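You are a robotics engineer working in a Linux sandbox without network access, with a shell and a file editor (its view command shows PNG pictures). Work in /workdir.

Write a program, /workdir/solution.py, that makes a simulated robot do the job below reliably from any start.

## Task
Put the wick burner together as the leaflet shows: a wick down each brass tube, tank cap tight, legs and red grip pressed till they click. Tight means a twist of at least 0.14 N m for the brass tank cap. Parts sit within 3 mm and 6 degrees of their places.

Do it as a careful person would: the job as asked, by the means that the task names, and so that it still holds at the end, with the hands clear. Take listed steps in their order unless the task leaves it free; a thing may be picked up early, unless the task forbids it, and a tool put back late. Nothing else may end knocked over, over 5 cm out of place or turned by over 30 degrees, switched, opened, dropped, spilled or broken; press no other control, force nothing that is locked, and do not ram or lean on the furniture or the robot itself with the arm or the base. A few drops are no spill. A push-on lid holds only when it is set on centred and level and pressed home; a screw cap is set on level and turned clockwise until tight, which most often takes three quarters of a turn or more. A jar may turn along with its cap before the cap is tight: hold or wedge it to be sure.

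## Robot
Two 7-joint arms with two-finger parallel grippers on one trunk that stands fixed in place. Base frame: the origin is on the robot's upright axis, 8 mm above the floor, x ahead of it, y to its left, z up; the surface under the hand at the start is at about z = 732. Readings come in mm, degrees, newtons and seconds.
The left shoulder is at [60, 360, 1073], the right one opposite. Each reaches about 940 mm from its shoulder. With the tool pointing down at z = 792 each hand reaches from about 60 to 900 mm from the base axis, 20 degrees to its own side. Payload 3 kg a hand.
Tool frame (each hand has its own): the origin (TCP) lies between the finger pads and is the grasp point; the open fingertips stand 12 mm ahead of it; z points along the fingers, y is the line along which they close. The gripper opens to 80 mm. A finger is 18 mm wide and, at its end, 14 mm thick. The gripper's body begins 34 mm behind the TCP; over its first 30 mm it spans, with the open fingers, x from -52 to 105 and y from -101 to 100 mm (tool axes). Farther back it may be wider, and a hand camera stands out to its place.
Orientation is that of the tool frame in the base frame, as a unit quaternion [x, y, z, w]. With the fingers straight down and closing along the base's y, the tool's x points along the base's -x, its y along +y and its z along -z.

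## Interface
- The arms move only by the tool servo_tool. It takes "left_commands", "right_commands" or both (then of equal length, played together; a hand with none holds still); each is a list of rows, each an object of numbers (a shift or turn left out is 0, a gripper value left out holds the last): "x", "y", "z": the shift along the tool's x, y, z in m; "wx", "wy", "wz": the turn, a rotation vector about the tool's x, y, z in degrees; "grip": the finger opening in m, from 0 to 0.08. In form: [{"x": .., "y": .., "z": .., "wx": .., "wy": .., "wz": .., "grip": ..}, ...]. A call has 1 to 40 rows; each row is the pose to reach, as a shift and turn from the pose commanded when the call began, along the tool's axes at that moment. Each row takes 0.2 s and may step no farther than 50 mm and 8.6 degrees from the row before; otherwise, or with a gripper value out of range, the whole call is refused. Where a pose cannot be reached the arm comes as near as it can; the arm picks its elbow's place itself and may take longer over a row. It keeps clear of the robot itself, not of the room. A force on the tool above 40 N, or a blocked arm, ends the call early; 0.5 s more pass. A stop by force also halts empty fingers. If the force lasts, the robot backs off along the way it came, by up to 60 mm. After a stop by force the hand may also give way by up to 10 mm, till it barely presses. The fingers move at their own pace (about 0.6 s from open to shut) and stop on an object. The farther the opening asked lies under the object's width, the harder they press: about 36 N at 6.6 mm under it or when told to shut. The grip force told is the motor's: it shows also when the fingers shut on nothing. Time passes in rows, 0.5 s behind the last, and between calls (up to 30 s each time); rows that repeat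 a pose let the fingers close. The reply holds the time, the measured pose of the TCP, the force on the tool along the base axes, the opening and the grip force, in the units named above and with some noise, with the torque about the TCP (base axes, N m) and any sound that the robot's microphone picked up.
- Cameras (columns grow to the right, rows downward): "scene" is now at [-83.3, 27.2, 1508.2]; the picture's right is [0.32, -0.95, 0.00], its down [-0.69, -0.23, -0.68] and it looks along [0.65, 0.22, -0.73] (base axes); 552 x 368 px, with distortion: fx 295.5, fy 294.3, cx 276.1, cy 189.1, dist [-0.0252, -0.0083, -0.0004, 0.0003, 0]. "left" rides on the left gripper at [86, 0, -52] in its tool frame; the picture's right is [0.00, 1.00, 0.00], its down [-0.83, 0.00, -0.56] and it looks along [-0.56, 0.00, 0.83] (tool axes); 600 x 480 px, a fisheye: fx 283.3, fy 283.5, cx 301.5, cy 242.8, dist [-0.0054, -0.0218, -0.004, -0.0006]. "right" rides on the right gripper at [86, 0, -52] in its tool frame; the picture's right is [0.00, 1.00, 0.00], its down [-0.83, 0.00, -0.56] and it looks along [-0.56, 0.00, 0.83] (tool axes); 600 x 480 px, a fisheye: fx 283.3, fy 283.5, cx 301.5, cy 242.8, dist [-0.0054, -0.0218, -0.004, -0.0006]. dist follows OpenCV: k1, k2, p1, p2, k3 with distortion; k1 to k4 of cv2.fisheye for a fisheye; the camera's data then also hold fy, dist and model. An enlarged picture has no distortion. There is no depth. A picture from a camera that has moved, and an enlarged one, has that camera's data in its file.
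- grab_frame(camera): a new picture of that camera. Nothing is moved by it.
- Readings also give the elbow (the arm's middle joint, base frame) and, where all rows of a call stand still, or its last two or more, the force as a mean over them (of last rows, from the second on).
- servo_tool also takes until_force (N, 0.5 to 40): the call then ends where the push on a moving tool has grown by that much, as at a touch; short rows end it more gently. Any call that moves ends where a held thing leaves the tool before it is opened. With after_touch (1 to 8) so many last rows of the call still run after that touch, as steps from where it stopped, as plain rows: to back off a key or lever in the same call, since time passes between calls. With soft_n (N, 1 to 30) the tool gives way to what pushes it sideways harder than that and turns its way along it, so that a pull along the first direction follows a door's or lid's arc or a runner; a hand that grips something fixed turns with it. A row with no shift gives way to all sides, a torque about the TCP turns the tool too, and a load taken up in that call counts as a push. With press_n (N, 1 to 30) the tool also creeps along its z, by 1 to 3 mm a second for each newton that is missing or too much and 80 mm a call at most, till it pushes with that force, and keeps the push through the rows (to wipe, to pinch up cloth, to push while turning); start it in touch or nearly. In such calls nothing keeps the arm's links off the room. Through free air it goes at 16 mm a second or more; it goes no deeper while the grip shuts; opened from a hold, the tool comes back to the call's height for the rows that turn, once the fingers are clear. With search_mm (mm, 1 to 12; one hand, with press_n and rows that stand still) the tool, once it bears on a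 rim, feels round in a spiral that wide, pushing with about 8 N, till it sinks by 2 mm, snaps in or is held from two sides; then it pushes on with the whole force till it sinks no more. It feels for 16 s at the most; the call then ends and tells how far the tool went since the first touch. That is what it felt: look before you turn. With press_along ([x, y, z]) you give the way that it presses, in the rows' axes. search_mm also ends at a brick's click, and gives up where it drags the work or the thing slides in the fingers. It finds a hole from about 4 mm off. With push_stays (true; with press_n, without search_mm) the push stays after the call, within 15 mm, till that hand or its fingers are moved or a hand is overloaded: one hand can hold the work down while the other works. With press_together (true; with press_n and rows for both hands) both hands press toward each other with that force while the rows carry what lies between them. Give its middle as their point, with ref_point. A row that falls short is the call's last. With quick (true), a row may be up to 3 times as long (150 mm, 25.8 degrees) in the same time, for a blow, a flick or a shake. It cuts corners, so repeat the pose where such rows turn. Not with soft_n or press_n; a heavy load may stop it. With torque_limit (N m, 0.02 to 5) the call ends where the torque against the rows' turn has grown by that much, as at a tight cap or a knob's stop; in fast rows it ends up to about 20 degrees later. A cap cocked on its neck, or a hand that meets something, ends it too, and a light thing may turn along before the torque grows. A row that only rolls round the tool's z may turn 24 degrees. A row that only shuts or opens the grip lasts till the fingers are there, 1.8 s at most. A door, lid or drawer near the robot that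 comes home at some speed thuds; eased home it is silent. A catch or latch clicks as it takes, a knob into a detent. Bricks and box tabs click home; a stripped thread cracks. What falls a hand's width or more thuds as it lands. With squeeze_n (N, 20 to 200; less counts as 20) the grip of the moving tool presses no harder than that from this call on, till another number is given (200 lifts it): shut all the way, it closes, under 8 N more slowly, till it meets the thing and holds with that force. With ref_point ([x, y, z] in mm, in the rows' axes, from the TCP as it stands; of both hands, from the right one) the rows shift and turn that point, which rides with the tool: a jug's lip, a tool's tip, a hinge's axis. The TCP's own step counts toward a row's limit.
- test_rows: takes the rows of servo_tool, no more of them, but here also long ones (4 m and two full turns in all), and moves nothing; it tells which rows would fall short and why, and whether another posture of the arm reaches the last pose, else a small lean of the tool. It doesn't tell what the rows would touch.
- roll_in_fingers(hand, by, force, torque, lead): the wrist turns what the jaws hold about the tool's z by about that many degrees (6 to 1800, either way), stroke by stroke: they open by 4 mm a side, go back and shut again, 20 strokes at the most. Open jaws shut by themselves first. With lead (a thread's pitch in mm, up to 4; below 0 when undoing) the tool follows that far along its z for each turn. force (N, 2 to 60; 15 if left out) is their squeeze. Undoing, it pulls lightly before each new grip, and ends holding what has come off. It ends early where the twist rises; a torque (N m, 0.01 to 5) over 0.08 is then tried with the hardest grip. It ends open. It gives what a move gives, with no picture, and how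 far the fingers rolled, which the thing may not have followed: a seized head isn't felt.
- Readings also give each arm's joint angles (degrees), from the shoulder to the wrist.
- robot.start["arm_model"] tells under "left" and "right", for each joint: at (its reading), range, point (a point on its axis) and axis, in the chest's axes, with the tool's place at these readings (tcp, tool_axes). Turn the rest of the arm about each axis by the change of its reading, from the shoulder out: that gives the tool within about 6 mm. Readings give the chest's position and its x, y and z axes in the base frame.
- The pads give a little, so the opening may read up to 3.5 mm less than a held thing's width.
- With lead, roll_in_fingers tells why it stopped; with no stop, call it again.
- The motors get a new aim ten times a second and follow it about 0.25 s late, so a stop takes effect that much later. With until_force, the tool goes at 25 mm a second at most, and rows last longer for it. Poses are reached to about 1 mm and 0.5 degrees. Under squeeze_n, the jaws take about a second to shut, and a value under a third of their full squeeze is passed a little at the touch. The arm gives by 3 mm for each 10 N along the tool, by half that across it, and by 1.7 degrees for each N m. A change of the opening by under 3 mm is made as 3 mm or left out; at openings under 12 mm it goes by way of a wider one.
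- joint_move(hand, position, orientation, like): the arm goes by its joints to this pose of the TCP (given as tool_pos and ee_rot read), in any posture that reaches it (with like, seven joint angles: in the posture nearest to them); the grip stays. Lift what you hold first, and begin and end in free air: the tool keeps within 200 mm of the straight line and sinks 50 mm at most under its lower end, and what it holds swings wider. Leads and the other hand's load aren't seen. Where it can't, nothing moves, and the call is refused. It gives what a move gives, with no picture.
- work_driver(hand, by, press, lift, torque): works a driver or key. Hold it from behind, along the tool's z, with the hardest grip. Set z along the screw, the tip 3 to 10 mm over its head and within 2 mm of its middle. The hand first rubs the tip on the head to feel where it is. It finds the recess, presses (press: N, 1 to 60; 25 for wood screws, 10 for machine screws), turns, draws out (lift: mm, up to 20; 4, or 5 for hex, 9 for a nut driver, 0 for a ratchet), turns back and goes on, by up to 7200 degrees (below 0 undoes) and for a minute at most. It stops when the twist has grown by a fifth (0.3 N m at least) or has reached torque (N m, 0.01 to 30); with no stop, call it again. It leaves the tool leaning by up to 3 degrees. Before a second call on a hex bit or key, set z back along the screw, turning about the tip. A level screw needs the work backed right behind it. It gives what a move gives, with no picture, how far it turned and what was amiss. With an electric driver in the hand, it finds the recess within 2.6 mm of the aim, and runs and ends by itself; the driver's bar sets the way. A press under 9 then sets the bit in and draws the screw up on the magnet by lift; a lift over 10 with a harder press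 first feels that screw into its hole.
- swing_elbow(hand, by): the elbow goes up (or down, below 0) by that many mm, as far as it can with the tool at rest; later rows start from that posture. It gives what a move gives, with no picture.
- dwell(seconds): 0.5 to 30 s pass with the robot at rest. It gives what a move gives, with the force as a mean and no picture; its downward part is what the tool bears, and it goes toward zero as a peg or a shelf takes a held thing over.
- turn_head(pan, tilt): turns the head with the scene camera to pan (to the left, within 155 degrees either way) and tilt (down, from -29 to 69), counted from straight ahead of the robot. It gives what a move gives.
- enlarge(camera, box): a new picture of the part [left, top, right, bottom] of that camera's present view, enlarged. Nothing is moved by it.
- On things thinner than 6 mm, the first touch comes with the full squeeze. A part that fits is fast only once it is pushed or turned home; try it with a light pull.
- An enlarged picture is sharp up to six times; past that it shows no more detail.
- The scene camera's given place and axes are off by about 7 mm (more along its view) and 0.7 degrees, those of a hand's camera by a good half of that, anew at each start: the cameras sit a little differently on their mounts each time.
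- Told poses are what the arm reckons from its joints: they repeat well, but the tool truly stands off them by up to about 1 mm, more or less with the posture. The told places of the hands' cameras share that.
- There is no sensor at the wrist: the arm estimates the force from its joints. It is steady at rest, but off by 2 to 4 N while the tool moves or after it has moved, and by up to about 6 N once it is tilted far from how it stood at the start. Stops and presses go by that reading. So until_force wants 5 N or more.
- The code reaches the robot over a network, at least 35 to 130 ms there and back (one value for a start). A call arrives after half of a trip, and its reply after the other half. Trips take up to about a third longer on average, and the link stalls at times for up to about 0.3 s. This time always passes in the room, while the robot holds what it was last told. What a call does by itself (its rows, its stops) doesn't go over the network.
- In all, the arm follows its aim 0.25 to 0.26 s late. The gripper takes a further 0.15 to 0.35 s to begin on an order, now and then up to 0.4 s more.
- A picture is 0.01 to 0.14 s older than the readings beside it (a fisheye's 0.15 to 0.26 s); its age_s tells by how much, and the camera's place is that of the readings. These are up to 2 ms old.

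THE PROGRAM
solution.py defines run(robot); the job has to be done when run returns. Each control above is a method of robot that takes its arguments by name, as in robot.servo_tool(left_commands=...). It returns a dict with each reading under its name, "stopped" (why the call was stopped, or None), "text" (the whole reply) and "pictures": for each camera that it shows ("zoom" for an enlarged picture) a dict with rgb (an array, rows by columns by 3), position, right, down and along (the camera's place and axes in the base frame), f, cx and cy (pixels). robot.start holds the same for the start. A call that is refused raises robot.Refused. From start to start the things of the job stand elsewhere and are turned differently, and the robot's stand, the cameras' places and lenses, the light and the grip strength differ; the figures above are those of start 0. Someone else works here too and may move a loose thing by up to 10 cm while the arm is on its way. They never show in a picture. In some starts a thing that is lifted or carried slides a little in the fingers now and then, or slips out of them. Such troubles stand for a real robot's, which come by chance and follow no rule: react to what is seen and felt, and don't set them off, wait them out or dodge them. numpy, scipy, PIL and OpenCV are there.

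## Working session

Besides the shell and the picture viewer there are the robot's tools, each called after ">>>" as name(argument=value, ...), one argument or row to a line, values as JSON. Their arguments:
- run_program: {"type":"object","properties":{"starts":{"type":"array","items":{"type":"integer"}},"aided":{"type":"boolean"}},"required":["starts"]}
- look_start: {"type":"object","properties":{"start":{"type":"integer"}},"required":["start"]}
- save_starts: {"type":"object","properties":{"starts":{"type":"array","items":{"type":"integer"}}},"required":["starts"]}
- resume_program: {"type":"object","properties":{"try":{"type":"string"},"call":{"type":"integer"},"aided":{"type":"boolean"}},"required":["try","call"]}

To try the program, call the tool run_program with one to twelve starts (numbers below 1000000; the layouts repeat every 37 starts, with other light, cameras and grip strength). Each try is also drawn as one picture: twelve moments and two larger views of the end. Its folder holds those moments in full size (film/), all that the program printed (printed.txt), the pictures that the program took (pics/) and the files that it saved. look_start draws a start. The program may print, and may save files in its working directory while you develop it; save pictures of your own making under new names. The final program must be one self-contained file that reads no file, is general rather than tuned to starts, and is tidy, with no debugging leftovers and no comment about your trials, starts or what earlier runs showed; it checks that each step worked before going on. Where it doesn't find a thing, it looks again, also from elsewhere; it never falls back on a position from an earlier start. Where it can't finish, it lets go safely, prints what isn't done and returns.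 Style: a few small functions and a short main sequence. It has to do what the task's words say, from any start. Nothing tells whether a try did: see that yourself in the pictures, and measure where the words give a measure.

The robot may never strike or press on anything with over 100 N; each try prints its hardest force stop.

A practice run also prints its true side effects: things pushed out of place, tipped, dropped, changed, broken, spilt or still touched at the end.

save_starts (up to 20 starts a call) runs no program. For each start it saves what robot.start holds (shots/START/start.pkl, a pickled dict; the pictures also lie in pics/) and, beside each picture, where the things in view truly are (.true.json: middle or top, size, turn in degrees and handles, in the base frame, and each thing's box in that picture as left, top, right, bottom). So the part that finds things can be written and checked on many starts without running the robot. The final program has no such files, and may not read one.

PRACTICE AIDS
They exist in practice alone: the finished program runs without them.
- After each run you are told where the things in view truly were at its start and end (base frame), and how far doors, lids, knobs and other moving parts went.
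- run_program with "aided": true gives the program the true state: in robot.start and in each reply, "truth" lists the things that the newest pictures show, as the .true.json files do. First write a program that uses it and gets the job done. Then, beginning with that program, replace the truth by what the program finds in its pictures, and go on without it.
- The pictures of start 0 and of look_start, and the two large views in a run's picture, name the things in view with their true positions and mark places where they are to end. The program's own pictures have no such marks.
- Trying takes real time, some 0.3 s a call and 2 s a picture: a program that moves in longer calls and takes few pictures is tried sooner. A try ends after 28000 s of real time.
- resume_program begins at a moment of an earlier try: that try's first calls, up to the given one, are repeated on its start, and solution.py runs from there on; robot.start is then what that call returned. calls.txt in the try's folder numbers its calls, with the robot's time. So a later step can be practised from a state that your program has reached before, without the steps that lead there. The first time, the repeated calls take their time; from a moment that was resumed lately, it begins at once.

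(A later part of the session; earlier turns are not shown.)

>>> run_program(
  starts=[37,39,46,51,54,55,56,64],
)

```text
start 37: the program ran to its end; ended at 48 s after 26 calls; force stops 0; side effects: none; picture: runs/015_start37/film.png
truly, at the start (base frame, mm): wick burner tank middle [593.0, 255.0, 781.0], turned -50.0 degrees; cotton wick middle [282.0, 533.0, 772.0], turned 37.0 degrees; cotton wick middle [306.0, 552.0, 772.0], turned 37.0 degrees; cotton wick middle [329.0, 570.0, 772.0], turned 37.0 degrees; cotton wick middle [353.0, 588.0, 772.0], turned 37.0 degrees; cotton wick middle [377.0, 606.0, 772.0], turned 37.0 degrees; cotton wick middle [401.0, 624.0, 772.0], turned 37.0 degrees; cotton wick middle [425.0, 643.0, 772.0], turned 37.0 degrees; cotton wick middle [449.0, 661.0, 772.0], turned 37.0 degrees; small pierced sleeve middle [754.0, -27.0, 779.0], turned -143.0 degrees; large pierced sleeve middle [794.0, 117.0, 779.0], turned -143.0 degrees; burner jacket middle [894.0, -9.0, 791.0], turned -153.0 degrees; flame spreader middle [704.0, 29.0, 761.0], turned -143.0 degrees; pan ring middle [462.0, 496.0, 759.0], turned -65.0 degrees; burner leg middle [796.0, -140.0, 825.0], turned -143.0 degrees; burner leg middle [835.0, -110.0, 825.0], turned -143.0 degrees
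truly, at the end (base frame, mm): wick burner tank middle [593.0, 255.0, 781.0], turned -50.0 degrees; cotton wick middle [282.0, 533.0, 772.0], turned 37.0 degrees; cotton wick middle [306.0, 552.0, 772.0], turned 37.0 degrees; cotton wick middle [329.0, 570.0, 772.0], turned 37.0 degrees; cotton wick middle [353.0, 588.0, 772.0], turned 37.0 degrees; cotton wick middle [377.0, 606.0, 772.0], turned 37.0 degrees; cotton wick middle [401.0, 624.0, 772.0], turned 37.0 degrees; cotton wick middle [425.0, 643.0, 772.0], turned 37.0 degrees; cotton wick middle [449.0, 661.0, 772.0], turned 37.0 degrees; small pierced sleeve middle [754.0, -27.0, 779.0], turned -143.0 degrees; large pierced sleeve middle [794.0, 117.0, 779.0], turned -143.0 degrees; burner jacket middle [894.0, -9.0, 791.0], turned -153.0 degrees; flame spreader middle [704.0, 29.0, 761.0], turned -143.0 degrees; pan ring middle [462.0, 496.0, 759.0], turned -65.0 degrees; burner leg middle [796.0, -140.0, 825.0], turned -143.0 degrees; burner leg middle [835.0, -110.0, 825.0], turned -143.0 degrees
Traceback (most recent call last):
  File "solution.py", line 1038, in run
    try: _run(Spy(robot))
         ~~~~^^^^^^^^^^^^
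  File "solution.py", line 979, in run
    bench.survey()
    ~~~~~~~~~~~~^^
TypeError: Bench.survey() missing 1 required positional argument: 'kinds'

start 39: the program ran to its end; ended at 54 s after 27 calls; force stops 0; side effects: none; picture: runs/015_start39/film.png
truly, at the start (base frame, mm): wick burner tank middle [740.0, -202.0, 779.0], turned -177.0 degrees; cotton wick middle [591.0, 218.0, 770.0], turned -1.0 degrees; cotton wick middle [621.0, 218.0, 770.0], turned -1.0 degrees; cotton wick middle [651.0, 217.0, 770.0], turned -1.0 degrees; cotton wick middle [681.0, 217.0, 770.0], turned -1.0 degrees; cotton wick middle [711.0, 217.0, 770.0], turned -1.0 degrees; cotton wick middle [741.0, 216.0, 770.0], turned -1.0 degrees; cotton wick middle [771.0, 216.0, 770.0], turned -1.0 degrees; cotton wick middle [801.0, 215.0, 770.0], turned -1.0 degrees; small pierced sleeve middle [539.0, -554.0, 773.0], turned -15.0 degrees; large pierced sleeve middle [738.0, -426.0, 777.0], turned 179.0 degrees; burner jacket middle [734.0, -576.0, 789.0], turned 179.0 degrees; flame spreader middle [613.0, -439.0, 759.0], turned 179.0 degrees; pan ring middle [763.0, 97.0, 757.0], turned -179.0 degrees; burner leg middle [580.0, -629.0, 823.0], turned 179.0 degrees; burner leg middle [630.0, -629.0, 823.0], turned 179.0 degrees
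truly, at the end (base frame, mm): wick burner tank middle [740.0, -202.0, 779.0], turned -177.0 degrees; cotton wick middle [591.0, 218.0, 770.0], turned -1.0 degrees; cotton wick middle [621.0, 218.0, 770.0], turned -1.0 degrees; cotton wick middle [651.0, 217.0, 770.0], turned -1.0 degrees; cotton wick middle [681.0, 217.0, 770.0], turned -1.0 degrees; cotton wick middle [711.0, 217.0, 770.0], turned -1.0 degrees; cotton wick middle [741.0, 216.0, 770.0], turned -1.0 degrees; cotton wick middle [771.0, 216.0, 770.0], turned -1.0 degrees; cotton wick middle [801.0, 215.0, 770.0], turned -1.0 degrees; small pierced sleeve middle [539.0, -554.0, 773.0], turned -15.0 degrees; large pierced sleeve middle [738.0, -426.0, 777.0], turned 179.0 degrees; burner jacket middle [734.0, -576.0, 789.0], turned 179.0 degrees; flame spreader middle [613.0, -439.0, 759.0], turned 179.0 degrees; pan ring middle [763.0, 97.0, 757.0], turned -179.0 degrees; burner leg middle [580.0, -629.0, 823.0], turned 179.0 degrees; burner leg middle [630.0, -629.0, 823.0], turned 179.0 degrees
Stopped: the tank is not to be seen. Not done: wick, red grip, tank cap, small sleeve, flame spreader, large sleeve, jacket, leg, pan ring.

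start 46: the program ran to its end; ended at 14 s after 12 calls; force stops 0; side effects: none; picture: runs/015_start46/film.png
truly, at the start (base frame, mm): wick burner tank middle [705.0, -309.0, 776.0], turned -88.0 degrees; cotton wick middle [582.0, 115.0, 767.0], turned -3.0 degrees; cotton wick middle [612.0, 114.0, 767.0], turned -3.0 degrees; cotton wick middle [642.0, 112.0, 767.0], turned -3.0 degrees; cotton wick middle [672.0, 111.0, 767.0], turned -3.0 degrees; cotton wick middle [702.0, 109.0, 767.0], turned -3.0 degrees; cotton wick middle [732.0, 108.0, 767.0], turned -3.0 degrees; cotton wick middle [762.0, 106.0, 767.0], turned -3.0 degrees; cotton wick middle [792.0, 105.0, 767.0], turned -3.0 degrees; small pierced sleeve middle [626.0, -625.0, 774.0], turned 180.0 degrees; large pierced sleeve middle [746.0, -535.0, 774.0], turned 180.0 degrees; burner jacket middle [744.0, -685.0, 786.0], turned 180.0 degrees; flame spreader middle [621.0, -550.0, 756.0], turned 180.0 degrees; pan ring middle [679.0, -56.0, 754.0], turned 177.0 degrees; burner leg middle [591.0, -740.0, 820.0], turned 180.0 degrees; burner leg middle [641.0, -740.0, 820.0], turned 180.0 degrees
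truly, at the end (base frame, mm): wick burner tank middle [705.0, -309.0, 776.0], turned -88.0 degrees; cotton wick middle [582.0, 115.0, 767.0], turned -3.0 degrees; cotton wick middle [612.0, 114.0, 767.0], turned -3.0 degrees; cotton wick middle [642.0, 112.0, 767.0], turned -3.0 degrees; cotton wick middle [672.0, 111.0, 767.0], turned -3.0 degrees; cotton wick middle [702.0, 109.0, 767.0], turned -3.0 degrees; cotton wick middle [732.0, 108.0, 767.0], turned -3.0 degrees; cotton wick middle [762.0, 106.0, 767.0], turned -3.0 degrees; cotton wick middle [792.0, 105.0, 767.0], turned -3.0 degrees; small pierced sleeve middle [626.0, -625.0, 774.0], turned 180.0 degrees; large pierced sleeve middle [746.0, -535.0, 774.0], turned 180.0 degrees; burner jacket middle [744.0, -685.0, 786.0], turned 180.0 degrees; flame spreader middle [621.0, -550.0, 756.0], turned 180.0 degrees; pan ring middle [679.0, -56.0, 754.0], turned 177.0 degrees; burner leg middle [591.0, -740.0, 820.0], turned 180.0 degrees; burner leg middle [641.0, -740.0, 820.0], turned 180.0 degrees
Traceback (most recent call last):
  File "solution.py", line 1038, in run
    try: _run(Spy(robot))
         ~~~~^^^^^^^^^^^^
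  File "solution.py", line 979, in run
    bench.survey()
    ~~~~~~~~~~~~^^
TypeError: Bench.survey() missing 1 required positional argument: 'kinds'

start 51: the program ran to its end; ended at 15 s after 12 calls; force stops 0; side effects: none; picture: runs/015_start51/film.png
truly, at the start (base frame, mm): wick burner tank middle [730.0, -334.0, 794.0], turned 178.0 degrees; cotton wick middle [582.0, 104.0, 785.0], turned -3.0 degrees; cotton wick middle [612.0, 103.0, 785.0], turned -3.0 degrees; cotton wick middle [642.0, 101.0, 785.0], turned -3.0 degrees; cotton wick middle [672.0, 99.0, 785.0], turned -3.0 degrees; cotton wick middle [702.0, 97.0, 785.0], turned -3.0 degrees; cotton wick middle [732.0, 96.0, 785.0], turned -3.0 degrees; cotton wick middle [762.0, 94.0, 785.0], turned -3.0 degrees; cotton wick middle [792.0, 92.0, 785.0], turned -3.0 degrees; small pierced sleeve middle [597.0, -632.0, 792.0], turned 178.0 degrees; large pierced sleeve middle [720.0, -546.0, 792.0], turned 178.0 degrees; burner jacket middle [713.0, -696.0, 804.0], turned 178.0 degrees; flame spreader middle [595.0, -557.0, 773.0], turned 178.0 degrees; pan ring middle [751.0, -70.0, 772.0], turned -163.0 degrees; burner leg middle [557.0, -745.0, 837.0], turned 178.0 degrees; burner leg middle [607.0, -747.0, 837.0], turned 178.0 degrees
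truly, at the end (base frame, mm): wick burner tank middle [730.0, -334.0, 794.0], turned 178.0 degrees; cotton wick middle [582.0, 104.0, 785.0], turned -3.0 degrees; cotton wick middle [612.0, 103.0, 785.0], turned -3.0 degrees; cotton wick middle [642.0, 101.0, 785.0], turned -3.0 degrees; cotton wick middle [672.0, 99.0, 785.0], turned -3.0 degrees; cotton wick middle [702.0, 97.0, 785.0], turned -3.0 degrees; cotton wick middle [732.0, 96.0, 785.0], turned -3.0 degrees; cotton wick middle [762.0, 94.0, 785.0], turned -3.0 degrees; cotton wick middle [792.0, 92.0, 785.0], turned -3.0 degrees; small pierced sleeve middle [597.0, -632.0, 792.0], turned 178.0 degrees; large pierced sleeve middle [720.0, -546.0, 792.0], turned 178.0 degrees; burner jacket middle [713.0, -696.0, 804.0], turned 178.0 degrees; flame spreader middle [595.0, -557.0, 773.0], turned 178.0 degrees; pan ring middle [751.0, -70.0, 772.0], turned -163.0 degrees; burner leg middle [557.0, -745.0, 837.0], turned 178.0 degrees; burner leg middle [607.0, -747.0, 837.0], turned 178.0 degrees
Traceback (most recent call last):
  File "solution.py", line 1038, in run
    try: _run(Spy(robot))
         ~~~~^^^^^^^^^^^^
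  File "solution.py", line 979, in run
    bench.survey()
    ~~~~~~~~~~~~^^
TypeError: Bench.survey() missing 1 required positional argument: 'kinds'

start 54: the program ran to its end; ended at 48 s after 26 calls; force stops 0; side effects: none; picture: runs/015_start54/film.png
truly, at the start (base frame, mm): wick burner tank middle [732.0, -151.0, 788.0], turned -82.0 degrees; cotton wick middle [539.0, 250.0, 779.0], turned 9.0 degrees; cotton wick middle [569.0, 255.0, 779.0], turned 9.0 degrees; cotton wick middle [599.0, 259.0, 779.0], turned 9.0 degrees; cotton wick middle [628.0, 264.0, 779.0], turned 9.0 degrees; cotton wick middle [658.0, 268.0, 779.0], turned 9.0 degrees; cotton wick middle [688.0, 273.0, 779.0], turned 9.0 degrees; cotton wick middle [717.0, 277.0, 779.0], turned 9.0 degrees; cotton wick middle [747.0, 281.0, 779.0], turned 9.0 degrees; small pierced sleeve middle [683.0, -468.0, 786.0], turned -171.0 degrees; large pierced sleeve middle [788.0, -362.0, 786.0], turned -171.0 degrees; burner jacket middle [808.0, -510.0, 798.0], turned -171.0 degrees; flame spreader middle [667.0, -395.0, 768.0], turned -171.0 degrees; pan ring middle [640.0, 112.0, 766.0], turned 116.0 degrees; burner leg middle [665.0, -587.0, 832.0], turned -171.0 degrees; burner leg middle [715.0, -580.0, 832.0], turned -171.0 degrees
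truly, at the end (base frame, mm): wick burner tank middle [732.0, -151.0, 788.0], turned -82.0 degrees; cotton wick middle [539.0, 250.0, 779.0], turned 9.0 degrees; cotton wick middle [569.0, 255.0, 779.0], turned 9.0 degrees; cotton wick middle [599.0, 259.0, 779.0], turned 9.0 degrees; cotton wick middle [628.0, 264.0, 779.0], turned 9.0 degrees; cotton wick middle [658.0, 268.0, 779.0], turned 9.0 degrees; cotton wick middle [688.0, 273.0, 779.0], turned 9.0 degrees; cotton wick middle [717.0, 277.0, 779.0], turned 9.0 degrees; cotton wick middle [747.0, 281.0, 779.0], turned 9.0 degrees; small pierced sleeve middle [683.0, -468.0, 786.0], turned -171.0 degrees; large pierced sleeve middle [788.0, -362.0, 786.0], turned -171.0 degrees; burner jacket middle [808.0, -510.0, 798.0], turned -171.0 degrees; flame spreader middle [667.0, -395.0, 768.0], turned -171.0 degrees; pan ring middle [640.0, 112.0, 766.0], turned 116.0 degrees; burner leg middle [665.0, -587.0, 832.0], turned -171.0 degrees; burner leg middle [715.0, -580.0, 832.0], turned -171.0 degrees
Traceback (most recent call last):
  File "solution.py", line 1038, in run
    try: _run(Spy(robot))
         ~~~~^^^^^^^^^^^^
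  File "solution.py", line 979, in run
    bench.survey()
    ~~~~~~~~~~~~^^
TypeError: Bench.survey() missing 1 required positional argument: 'kinds'

start 55: the program ran to its end; ended at 14 s after 12 calls; force stops 0; side effects: none; picture: runs/015_start55/film.png
truly, at the start (base frame, mm): wick burner tank middle [646.0, -377.0, 791.0], turned -102.0 degrees; cotton wick middle [592.0, 62.0, 782.0], turned -6.0 degrees; cotton wick middle [622.0, 59.0, 782.0], turned -6.0 degrees; cotton wick middle [652.0, 56.0, 782.0], turned -6.0 degrees; cotton wick middle [682.0, 53.0, 782.0], turned -6.0 degrees; cotton wick middle [712.0, 50.0, 782.0], turned -6.0 degrees; cotton wick middle [742.0, 47.0, 782.0], turned -6.0 degrees; cotton wick middle [772.0, 44.0, 782.0], turned -6.0 degrees; cotton wick middle [801.0, 41.0, 782.0], turned -6.0 degrees; small pierced sleeve middle [504.0, -648.0, 789.0], turned 169.0 degrees; large pierced sleeve middle [639.0, -582.0, 789.0], turned 169.0 degrees; burner jacket middle [608.0, -729.0, 801.0], turned 169.0 degrees; flame spreader middle [472.0, -564.0, 770.0], turned -7.0 degrees; pan ring middle [712.0, -108.0, 769.0], turned 64.0 degrees; burner leg middle [447.0, -754.0, 834.0], turned 169.0 degrees; burner leg middle [496.0, -763.0, 834.0], turned 169.0 degrees
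truly, at the end (base frame, mm): wick burner tank middle [646.0, -377.0, 791.0], turned -102.0 degrees; cotton wick middle [592.0, 62.0, 782.0], turned -6.0 degrees; cotton wick middle [622.0, 59.0, 782.0], turned -6.0 degrees; cotton wick middle [652.0, 56.0, 782.0], turned -6.0 degrees; cotton wick middle [682.0, 53.0, 782.0], turned -6.0 degrees; cotton wick middle [712.0, 50.0, 782.0], turned -6.0 degrees; cotton wick middle [742.0, 47.0, 782.0], turned -6.0 degrees; cotton wick middle [772.0, 44.0, 782.0], turned -6.0 degrees; cotton wick middle [801.0, 41.0, 782.0], turned -6.0 degrees; small pierced sleeve middle [504.0, -648.0, 789.0], turned 169.0 degrees; large pierced sleeve middle [639.0, -582.0, 789.0], turned 169.0 degrees; burner jacket middle [608.0, -729.0, 801.0], turned 169.0 degrees; flame spreader middle [472.0, -564.0, 770.0], turned -7.0 degrees; pan ring middle [712.0, -108.0, 769.0], turned 64.0 degrees; burner leg middle [447.0, -754.0, 834.0], turned 169.0 degrees; burner leg middle [496.0, -763.0, 834.0], turned 169.0 degrees
Traceback (most recent call last):
  File "solution.py", line 1038, in run
    try: _run(Spy(robot))
         ~~~~^^^^^^^^^^^^
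  File "solution.py", line 979, in run
    bench.survey()
    ~~~~~~~~~~~~^^
TypeError: Bench.survey() missing 1 required positional argument: 'kinds'

start 56: the program ran to its end; ended at 55 s after 27 calls; force stops 0; side effects: none; picture: runs/015_start56/film.png
truly, at the start (base frame, mm): wick burner tank middle [707.0, -70.0, 787.0], turned -79.0 degrees; cotton wick middle [498.0, 330.0, 778.0], turned 11.0 degrees; cotton wick middle [527.0, 336.0, 778.0], turned 11.0 degrees; cotton wick middle [557.0, 342.0, 778.0], turned 11.0 degrees; cotton wick middle [586.0, 348.0, 778.0], turned 11.0 degrees; cotton wick middle [615.0, 354.0, 778.0], turned 11.0 degrees; cotton wick middle [645.0, 359.0, 778.0], turned 11.0 degrees; cotton wick middle [674.0, 365.0, 778.0], turned 11.0 degrees; cotton wick middle [704.0, 371.0, 778.0], turned 11.0 degrees; small pierced sleeve middle [710.0, -382.0, 785.0], turned -166.0 degrees; large pierced sleeve middle [805.0, -266.0, 785.0], turned -166.0 degrees; burner jacket middle [839.0, -412.0, 797.0], turned -166.0 degrees; flame spreader middle [687.0, -310.0, 767.0], turned -166.0 degrees; pan ring middle [633.0, 188.0, 765.0], turned -169.0 degrees; burner leg middle [703.0, -502.0, 831.0], turned -166.0 degrees; burner leg middle [751.0, -490.0, 831.0], turned -166.0 degrees
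truly, at the end (base frame, mm): wick burner tank middle [707.0, -70.0, 787.0], turned -79.0 degrees; cotton wick middle [498.0, 330.0, 778.0], turned 11.0 degrees; cotton wick middle [527.0, 336.0, 778.0], turned 11.0 degrees; cotton wick middle [557.0, 342.0, 778.0], turned 11.0 degrees; cotton wick middle [586.0, 348.0, 778.0], turned 11.0 degrees; cotton wick middle [615.0, 354.0, 778.0], turned 11.0 degrees; cotton wick middle [645.0, 359.0, 778.0], turned 11.0 degrees; cotton wick middle [674.0, 365.0, 778.0], turned 11.0 degrees; cotton wick middle [704.0, 371.0, 778.0], turned 11.0 degrees; small pierced sleeve middle [710.0, -382.0, 785.0], turned -166.0 degrees; large pierced sleeve middle [805.0, -266.0, 785.0], turned -166.0 degrees; burner jacket middle [839.0, -412.0, 797.0], turned -166.0 degrees; flame spreader middle [687.0, -310.0, 767.0], turned -166.0 degrees; pan ring middle [633.0, 188.0, 765.0], turned -169.0 degrees; burner leg middle [703.0, -502.0, 831.0], turned -166.0 degrees; burner leg middle [751.0, -490.0, 831.0], turned -166.0 degrees
Stopped: the tank is not to be seen. Not done: wick, red grip, tank cap, small sleeve, flame spreader, large sleeve, jacket, leg, pan ring.

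start 64: the program ran to its end; ended at 16 s after 12 calls; force stops 0; side effects: none; picture: runs/015_start64/film.png
truly, at the start (base frame, mm): wick burner tank middle [775.0, -163.0, 790.0], turned -79.0 degrees; cotton wick middle [567.0, 238.0, 781.0], turned 9.0 degrees; cotton wick middle [596.0, 243.0, 781.0], turned 9.0 degrees; cotton wick middle [626.0, 248.0, 781.0], turned 9.0 degrees; cotton wick middle [655.0, 252.0, 781.0], turned 9.0 degrees; cotton wick middle [685.0, 257.0, 781.0], turned 9.0 degrees; cotton wick middle [715.0, 262.0, 781.0], turned 9.0 degrees; cotton wick middle [744.0, 267.0, 781.0], turned 9.0 degrees; cotton wick middle [774.0, 272.0, 781.0], turned 9.0 degrees; small pierced sleeve middle [730.0, -478.0, 788.0], turned -169.0 degrees; large pierced sleeve middle [831.0, -367.0, 788.0], turned -169.0 degrees; burner jacket middle [857.0, -514.0, 800.0], turned -169.0 degrees; flame spreader middle [711.0, -405.0, 769.0], turned -169.0 degrees; pan ring middle [645.0, 65.0, 768.0], turned -85.0 degrees; burner leg middle [718.0, -597.0, 833.0], turned -169.0 degrees; burner leg middle [767.0, -588.0, 833.0], turned -169.0 degrees
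truly, at the end (base frame, mm): wick burner tank middle [775.0, -163.0, 790.0], turned -79.0 degrees; cotton wick middle [567.0, 238.0, 781.0], turned 9.0 degrees; cotton wick middle [596.0, 243.0, 781.0], turned 9.0 degrees; cotton wick middle [626.0, 248.0, 781.0], turned 9.0 degrees; cotton wick middle [655.0, 252.0, 781.0], turned 9.0 degrees; cotton wick middle [685.0, 257.0, 781.0], turned 9.0 degrees; cotton wick middle [715.0, 262.0, 781.0], turned 9.0 degrees; cotton wick middle [744.0, 267.0, 781.0], turned 9.0 degrees; cotton wick middle [774.0, 272.0, 781.0], turned 9.0 degrees; small pierced sleeve middle [730.0, -478.0, 788.0], turned -169.0 degrees; large pierced sleeve middle [831.0, -367.0, 788.0], turned -169.0 degrees; burner jacket middle [857.0, -514.0, 800.0], turned -169.0 degrees; flame spreader middle [711.0, -405.0, 769.0], turned -169.0 degrees; pan ring middle [645.0, 65.0, 768.0], turned -85.0 degrees; burner leg middle [718.0, -597.0, 833.0], turned -169.0 degrees; burner leg middle [767.0, -588.0, 833.0], turned -169.0 degrees
Traceback (most recent call last):
  File "solution.py", line 1038, in run
    try: _run(Spy(robot))
         ~~~~^^^^^^^^^^^^
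  File "solution.py", line 979, in run
    bench.survey()
    ~~~~~~~~~~~~^^
TypeError: Bench.survey() missing 1 required positional argument: 'kinds'
```

```bash
cd /workdir && wc -l src/* && cat mk.sh && cat src/a_base.py src/b_vision.py
```

```text
   86 src/a_base.py
  266 src/b_vision.py
  104 src/c_arm.py
   46 src/collect.py
  167 src/d_plan.py
  151 src/e_bench.py
  212 src/f_job.py
   54 src/z_dev.py
 1086 total
#!/bin/bash
# mk.sh [final]
cd /workdir
if [ "$1" = final ]; then cat src/[a-f]_*.py | grep -vE '^\s*(log|show|checkpoint)\(' > solution.py; else cat src/[a-f]_*.py src/z_dev.py > solution.py; fi
python3 -m py_compile solution.py && wc -l solution.py
"""Assembles the wick burner with two arms, guided by the hand cameras.

Lengths are in mm and angles in degrees; a pose is a 4 x 4 matrix.
"""
import itertools
from dataclasses import dataclass
from operator import itemgetter

import cv2
import numpy as np
from numpy.linalg import inv, norm
from scipy.spatial.transform import Rotation

UP = np.array([0.0, 0.0, 1.0])
CAMERA = np.array([86.0, 0.0, -52.0])
first = itemgetter(0)


class Failed(Exception):
    """A step did not work out."""


# ---------------------------------------------------------------- geometry

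def pose(position=(0, 0, 0), turn=(0, 0, 0)):
    result = np.eye(4)
    result[:3, :3] = cv2.Rodrigues(np.radians(turn, dtype=float))[0]
    result[:3, 3] = position
    return result


def spin(angle):
    return pose(turn=(0, 0, angle))


def raised(frame, height):
    return pose(height * UP) @ frame


def turn_of(frame):
    return Rotation.from_matrix(frame[:3, :3]).as_rotvec(degrees=True)


def apply(frame, points):
    return np.asarray(points) @ frame[:3, :3].T + frame[:3, 3]


def polar(radius, angle, height=0.0):
    angle = np.radians(angle)
    return np.stack(np.broadcast_arrays(radius * np.cos(angle), radius * np.sin(angle), height), -1)


def bearing(vector):
    return np.degrees(np.arctan2(vector[1], vector[0]))


def unit(vectors):
    return vectors / (norm(vectors, axis=-1, keepdims=True) + 1e-9)


def lean(frame):
    return np.degrees(np.arccos(np.clip(frame[2, 2], -1, 1)))


def swung(frame, axis, position):
    """The frame at a new position, with its z swung onto the axis the shortest way."""
    normal = np.cross(frame[:3, 2], axis)
    angle = np.degrees(np.arctan2(norm(normal), frame[:3, 2] @ axis))
    return pose(position, angle * unit(normal)) @ pose(turn=turn_of(frame))


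def between(start, end, share):
    change = inv(start) @ end
    return start @ pose(share * change[:3, 3], share * turn_of(change))


def hand_pose(position, heading, tilt):
    """Fingers down, the camera facing along the heading; a tilt above 0 lifts the camera."""
    return pose(position, (0, 0, heading)) @ pose(turn=(0, 180 + tilt, 0))


def camera_pose(picture):
    axes = np.transpose([picture["right"], picture["down"], picture["along"]])
    return pose(picture["position"], turn_of(axes))


# ------------------------------------------------------------------ shapes

class Shape:
    """Turned profiles [(radius, height), ...] about upright axes, and straight edges."""

    def __init__(self, *profiles, lines=()):
        self.profiles = profiles
        self.bands = np.array([[*at[:2], *a, *b] for at, profile in profiles
                               for a, b in zip(profile, profile[1:])]).reshape(-1, 6)
        edges = [circle_edge(at, *corner) for at, profile in profiles for corner in sharp_corners(profile) if corner[0]]
        self.edges = np.vstack(edges + [line_edge(*ends) for ends in lines])
        self.radius = norm(self.edges[:, :2], axis=1).max()
        self.height = self.edges[:, 2].max()
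        self.middle, self.size = UP * self.height / 2, np.hypot(self.radius, self.height / 2)

    def joined(self, other, position=0 * UP):
        moved = [(position[:2] + at[:2], np.add(profile, [0, position[2]])) for at, profile in other.profiles]
        return Shape(*self.profiles, *moved)

    def skin(self, count):
        """Points spread evenly over the surface."""
        x, y, r0, z0, r1, z1 = self.bands.T
        area = np.cumsum((r0 + r1) * np.hypot(r1 - r0, z1 - z0))
        share, band = np.modf(np.interp((np.arange(count) + 0.5) / count, np.r_[0, area] / area[-1], range(len(area) + 1)))
        x, y, r0, z0, r1, z1 = self.bands[band.astype(int)].T
        return polar(r0 + share * (r1 - r0), 137.5 * np.arange(count), z0 + share * (z1 - z0)) + np.c_[x, y, 0 * x]

    def flanks(self, eye):
        """The lines along which the sight from the eye grazes the outer walls."""
        for x, y, r0, z0, r1, z1 in self.bands[self.bands[:, 5] - self.bands[:, 3] > 3]:
            sight = eye - [x, y, 0]
            cosine = (r0 + (r1 - r0) * (eye[2] - z0) / (z1 - z0)) / norm(sight[:2])
            for side in (-1, 1) if abs(cosine) < 0.8 else ():
                angle = bearing(sight) + side * np.degrees(np.arccos(cosine))
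                yield line_edge(polar(r0, angle, z0) + [x, y, 0], polar(r1, angle, z1) + [x, y, 0])

    def hides(self, frame, points, eye):
        points = apply(inv(frame), points)[:, None, None]
        ray = unit(apply(inv(frame), eye) - points) + 1e-9
        r0, z0, r1, z1 = self.bands.T[2:, :, None]
        offset = points[..., :2] - self.bands[:, None, :2]
        nearest = -(offset * ray[..., :2]).sum(-1) / (ray[..., :2] ** 2).sum(-1)
        runs = np.concatenate(np.broadcast_arrays(-1e9, 0.6, nearest, 1e9), -1)
        share = np.clip((points[..., 2] + runs * ray[..., 2] - z0) / (z1 - z0 + 1e-6), 0, 1)
        runs = (z0 + share * (z1 - z0) - points[..., 2]) / ray[..., 2]
        outside = (norm(offset + runs[..., None] * ray[..., :2], axis=-1) - r0 - share * (r1 - r0)) * (runs > 0.5)
        return ((outside.max(-1) > 0.05) & (outside.min(-1) < -0.05)).any(-1)

    def outline(self, frame, eye):
        """Points and directions of the edges that show from the eye."""
        edges = np.vstack([self.edges, *self.flanks(apply(inv(frame), eye))])
        points = apply(frame, edges[:, :3])
        shown = ~self.hides(frame, points, eye)
        return points[shown], edges[shown, 3:] @ frame[:3, :3].T


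def sharp_corners(profile):
    runs = unit(np.diff(profile, axis=0))
    return np.array(profile)[np.r_[True, (runs[1:] * runs[:-1]).sum(1) < 0.9, True]]


def circle_edge(at, radius, height):
    angles = np.linspace(0, 360, int(8 * np.sqrt(radius)), endpoint=False)
    return np.hstack([polar(radius, angles, height) + [*at[:2], 0], polar(1, angles + 90)])


def line_edge(start, end):
    points = np.linspace(start, end, int(2 * np.sqrt(norm(np.subtract(end, start)))) + 2)[1:-1]
    return np.hstack([points, np.tile(unit(np.subtract(end, start)), (len(points), 1))])


def tube(inner, outer, height):
    return AXIS, [(inner, 0), (outer, 0), (outer, height), (inner, height), (inner, 0.1)]


def pad_edges(opening):
    """The edges of the finger pads that face the hand's camera."""
    edges = [[(8.8, 9.45, -5), (8.8, 9.45, 6)], [(8.8, 14.3, -5), (8.8, 14.3, 6)], [(6, 0, 11.56), (6, 9, 11.56)],
             [(8.8, 0, -5.75), (8.8, 8, -5.75)], [(-8.8, 0, -5.75), (-8.8, 8, -5.75)], [(-8.8, 0, -5.75), (-8.8, 0, 0.7)],
             [(-8.8, 0, -5.75), (-2.3, 0, -5.75)], [(8.8, 0, -5.75), (2.3, 0, -5.75)]]
    return Shape(lines=[(np.array(ends) + [0, opening / 2, 0]) * [1, side, 1] for ends in edges for side in (-1, 1)])


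def hand_boxes(opening):
    """Corners (low, high) of boxes round the fingers, the body, the wrist and, last two, the camera."""
    fingers = [[(-9, 0, -6), (9, 14.5, 12)], [(-10, 5, -11), (10, 17, -6)],
               [(-10, 5, -17), (10, 21, -11)], [(-11, 9, -35), (11, 27, -17)]]
    fingers = np.array(fingers) + [0, opening / 2, 0]
    body = [[(-23, -103, -115), (23, 103, -34)], [(-53, -17, -84), (-23, 17, -36)], [(-46, -46, -260), (46, 46, -105)],
            [(20, -14, -100), (75, 14, -65)], [(72, -14, -86), (106, 14, -44)]]
    return np.sort(np.vstack([fingers, fingers * [1, -1, 1], body]), axis=1)


def box_points(boxes, spacing):
    points = []
    for low, high in boxes:
        lattice = np.array(list(itertools.product(*[np.linspace(a, b, int((b - a) / spacing) + 2) for a, b in zip(low, high)])))
        points.append(lattice[((lattice == low) | (lattice == high)).any(1)])
    return np.vstack(points)


AXIS = (0, 0)
TUBES = polar(43, 22.5 + 45 * np.arange(8), 48)
SOCKETS = polar(101, np.array([90, 210, 330]), 49)
NECK, LEVER_PIN = polar(101, 30, 48), polar(101, 270, 54)
TANK = Shape(
    (AXIS, [(122, 0), (122, 42), (117.5, 47), (0, 47)]),
    (AXIS, [(35.5, 78.5), (34.2, 80), (25.5, 80), (25.5, 84), (22, 88), (0, 88)]),
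    (AXIS, [(73.2, 79.2), (63.8, 80), (63.8, 85), (61, 85), (61, 80), (53.1, 80), (53.1, 85), (50.2, 85), (50.2, 76)]),
    (NECK, [(11.5, 47), (11.5, 60), (8.5, 60), (0, 60)]),
    (LEVER_PIN, [(3.5, 53.5), (3.5, 63.5), (2.2, 65.5), (0, 65.5)]),
    *[(at, [(7, 47), (7, 80), (5.7, 80), (4.2, 77.5)]) for at in TUBES],
    *[(at, [(9.3, 47), (9.3, 65.5), (6.6, 65.5), (5.2, 62.5)]) for at in SOCKETS])
WICK = Shape((AXIS, [(0, 0), (2.9, 0), (3.75, 2.5), (3.75, 47.5), (2.9, 50), (0, 50)]))
WICK_HOLDER = Shape((AXIS, [(8, 0), (8, 18), (5.2, 18), (4, 16)]))
LEG = Shape((AXIS, [(0, 0), (3.5, 0), (4.7, 3), (4.7, 17), (7, 17), (7, 126.5), (5.6, 128.5), (3.4, 128.5), (3.4, 135), (1.2, 139), (0, 139)]))
LEG_HOLDER = Shape((AXIS, [(10.5, -8), (10.5, 20), (7, 20)]))
GRIP = Shape((AXIS, [(0, 12), (4, 0), (10, 0), (10, 12), (10.3, 12.1), (10.3, 19), (7, 24), (0, 24)]))
CAP = Shape((AXIS, [(0, 0), (15.5, 0), (15.6, 14.5), (14, 16), (0, 16)]))
SPREADER = Shape((AXIS, [(0, 0), (22, 0), (25.5, 8), (31, 8), (31, 9.5), (6.6, 11.5), (8, 25), (6, 27), (0, 27)]))
SMALL_SLEEVE = Shape(tube(26.7, 29.5, 64))
LARGE_SLEEVE = Shape(tube(54.5, 57.3, 64))
JACKET = Shape(tube(65.5, 68.5, 88))
PAN_RING = Shape(
    tube(76, 93.6, 6), *[(polar(101, angle), tube(4.7, 10.5, 6)[1]) for angle in (60, 180, 300)],
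    lines=[apply(spin(angle), [(40, y, 24), (90, y, 24)]) for angle in (0, 120, 240) for y in (-2.5, 2.5)])


# ------------------------------------------------------------------ vision

DIRECTIONS = 12


def edge_distances(rgb):
    """For each edge direction, every pixel's distance from the nearest edge running that way."""
    image = cv2.GaussianBlur(np.sqrt(rgb.astype(np.float32) + 6), (0, 0), 1.1)
    slope = 200 * (cv2.Sobel(image, -1, 1, 0) + 1j * cv2.Sobel(image, -1, 0, 1))
    slope = np.sqrt((slope ** 2).sum(2))
    grain = np.median(abs(slope))
    edges = cv2.Canny(slope.real.astype(np.int16), slope.imag.astype(np.int16), 2.5 * grain, 4 * grain, L2gradient=True) > 0
    across = np.angle(slope) * DIRECTIONS / np.pi
    masks = [edges & (abs((across - k) % DIRECTIONS - DIRECTIONS / 2) < 1.3) for k in range(DIRECTIONS)]
    return np.stack([cv2.distanceTransform(np.uint8(~mask), cv2.DIST_L2, 3) for mask in masks])


class View:
    """A picture without distortion, its camera's pose, and the hand that shows in it."""

    def __init__(self, picture, camera, tool=None, opening=80):
        self.rgb, self.f, self.eye = picture["rgb"], picture["f"], camera[:3, 3]
        self.matrix = np.array([[self.f, 0, picture["cx"]], [0, self.f, picture["cy"]], [0, 0, 1]]) @ inv(camera)[:3]
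        self.size = np.array(self.rgb.shape[1::-1])
        self.tool, self.opening = tool, opening
        self.distances = edge_distances(self.rgb)

    def project(self, points):
        image = apply(self.matrix, points)
        return image[..., :2] / np.maximum(image[..., 2:], 1)

    def pixels(self, points):
        pixels = np.clip(self.project(points) + 0.5, 0, self.size - 1).astype(np.int32)
        return pixels[..., 1], pixels[..., 0]

    def coloured(self, colour):
        """Pixels whose red / green, blue / green and brightness, relative to the table's, lie in a range."""
        image = cv2.blur(self.rgb.astype(np.float32), (3, 3)) + 3
        red, green, blue = np.moveaxis(image / np.percentile(image, 85, axis=(0, 1)), 2, 0)
        tint = np.dstack([red / green, blue / green, green])
        return ((tint > colour[0]) & (tint < colour[1])).all(2)

    def shows(self, points, others):
        pixels = self.project(points)
        shown = ((pixels > 2) & (pixels < self.size - 3)).all(1)
        if self.tool is not None:
            eye = apply(inv(self.tool), self.eye)
            runs = (hand_boxes(self.opening)[:-2, None] - eye) / (apply(inv(self.tool), points) - eye + 1e-9)[:, None]
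            enter, leave = runs.min(2).max(-1), runs.max(2).min(-1)
            shown &= ~((enter < leave) & (enter > 0) & (enter < 1)).any(0)
        for shape, frame in others:
            shown[shown] = ~shape.hides(frame, points[shown], self.eye)
        return shown


class Outline:
    """The edges of a shape as they should show in some views."""

    def __init__(self, views, shape, frame, others=(), count=240):
        self.parts, self.total = [], 0
        for view in views:
            points, along = shape.outline(frame, view.eye)
            shown = np.flatnonzero(view.shows(points, others))
            self.total += np.clip(len(shown), min(len(points) / 2, count), count)
            shown = np.random.default_rng(0).permutation(shown)[:count]
            points, along = points[shown], along[shown]
            angles = bearing((view.project(points + 0.1 * along) - view.project(points)).T)
            directions = np.rint(angles * DIRECTIONS / 180).astype(int) % DIRECTIONS
            self.parts.append((view, points, directions, view.f / apply(view.matrix, points)[:, 2]))

    def support(self, slack=0.2, move=lambda points: points):
        """The share of the (moved) points that lie on an edge of their own direction."""
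        total = 0
        for view, points, directions, scale in self.parts:
            distance = np.minimum(view.distances[(directions, *view.pixels(move(points)))], 1e3)
            total += (1 / (1 + (distance / (1 + slack * scale)) ** 2)).sum(-1)
        return total / self.total


def agreement(views, shape, frame, others=()):
    return Outline(views, shape, frame, others).support()


def fit(views, shape, frame, spread, others=(), about=None):
    """The pose near the frame that agrees best with the pictures; spread is the doubt along x, y, z and about them."""
    random, spread = np.random.default_rng(0), np.array(spread, float)
    about = pose(apply(frame, shape.middle)) if about is None else about
    mean, scatter = np.zeros(6), np.eye(6)
    for step in range(14):
        pivot = about @ pose(*np.split(mean * spread, 2))
        found = pivot @ inv(about) @ frame
        if step % 3 == 0:
            outline, origin, centre = Outline(views, shape, found, others), mean, pivot[:3, 3]
        trials = mean + random.standard_normal((1200 if step < 2 else 250, 6)) @ scatter.T
        shift, turn = np.split(((trials - origin) * spread).reshape(-1, 2, 3) @ about[:3, :3].T, 2, axis=1)
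        merit = outline.support(max(0.15, 0.25 * spread[:3].max() * 0.7 ** step),
                                lambda points: points + shift + np.cross(np.radians(turn), points - centre))
        best = trials[np.argsort(0.003 * (trials ** 2).sum(1) - merit)[:24]]
        mean = best[:1 + step].mean(0)
        scatter = np.linalg.cholesky((best - mean).T @ (best - mean) / 20 + 0.03 * scatter @ scatter.T)
    return found


def best_fit(views, shape, frames, spread, others=()):
    """(agreement, pose) of the best among the fits from several first guesses."""
    found = [fit(views, shape, frame, spread, others) for frame in frames]
    return max([(agreement(views, shape, frame, others), frame) for frame in found], key=first, default=(0, None))


def candidates(views, shape, colour, rests, centre, reach, count):
    """Poses within reach of the centre where the shape may be, best first."""
    masks = [view.coloured(colour) for view in views]
    skin = shape.skin(20)
    step = np.clip(shape.radius / 8, 2, 4)
    tile = np.mgrid[-40:40:step, -40:40:step, 0:1].reshape(3, -1).T
    tiles = [offset for offset in np.mgrid[-640:641:80, -640:641:80, 0:1].reshape(3, -1).T if norm(offset) < reach + 30]
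    found = []
    for offset in tiles:
        for rest in rests:
            frame = pose(offset + [*centre[:2], 0]) @ rest
            tinted = np.mean([mask[view.pixels(apply(frame, skin) + tile[:, None])] for view, mask in zip(views, masks)], (0, 2))
            shifts = tile[tinted > 0.4]
            if len(shifts):
                merit = Outline(views, shape, frame, count=80).support(step / 4, lambda points: points + shifts[:, None])
                merit += 0.4 * np.minimum(tinted[tinted > 0.4], 0.8)
                found += [(merit[k], pose(shifts[k]) @ frame) for k in np.argsort(-merit)[:3 * count]]
            elif tinted.max() < 0.15:
                break
    chosen = []
    for _, frame in sorted(found, key=first, reverse=True):
        ends = [0 * UP, shape.height * UP]
        if len(chosen) == count:
            break
        if all(abs(apply(frame, ends) - apply(other, ends)).max() > 8 for other in chosen):
            chosen.append(frame)
    return chosen
```

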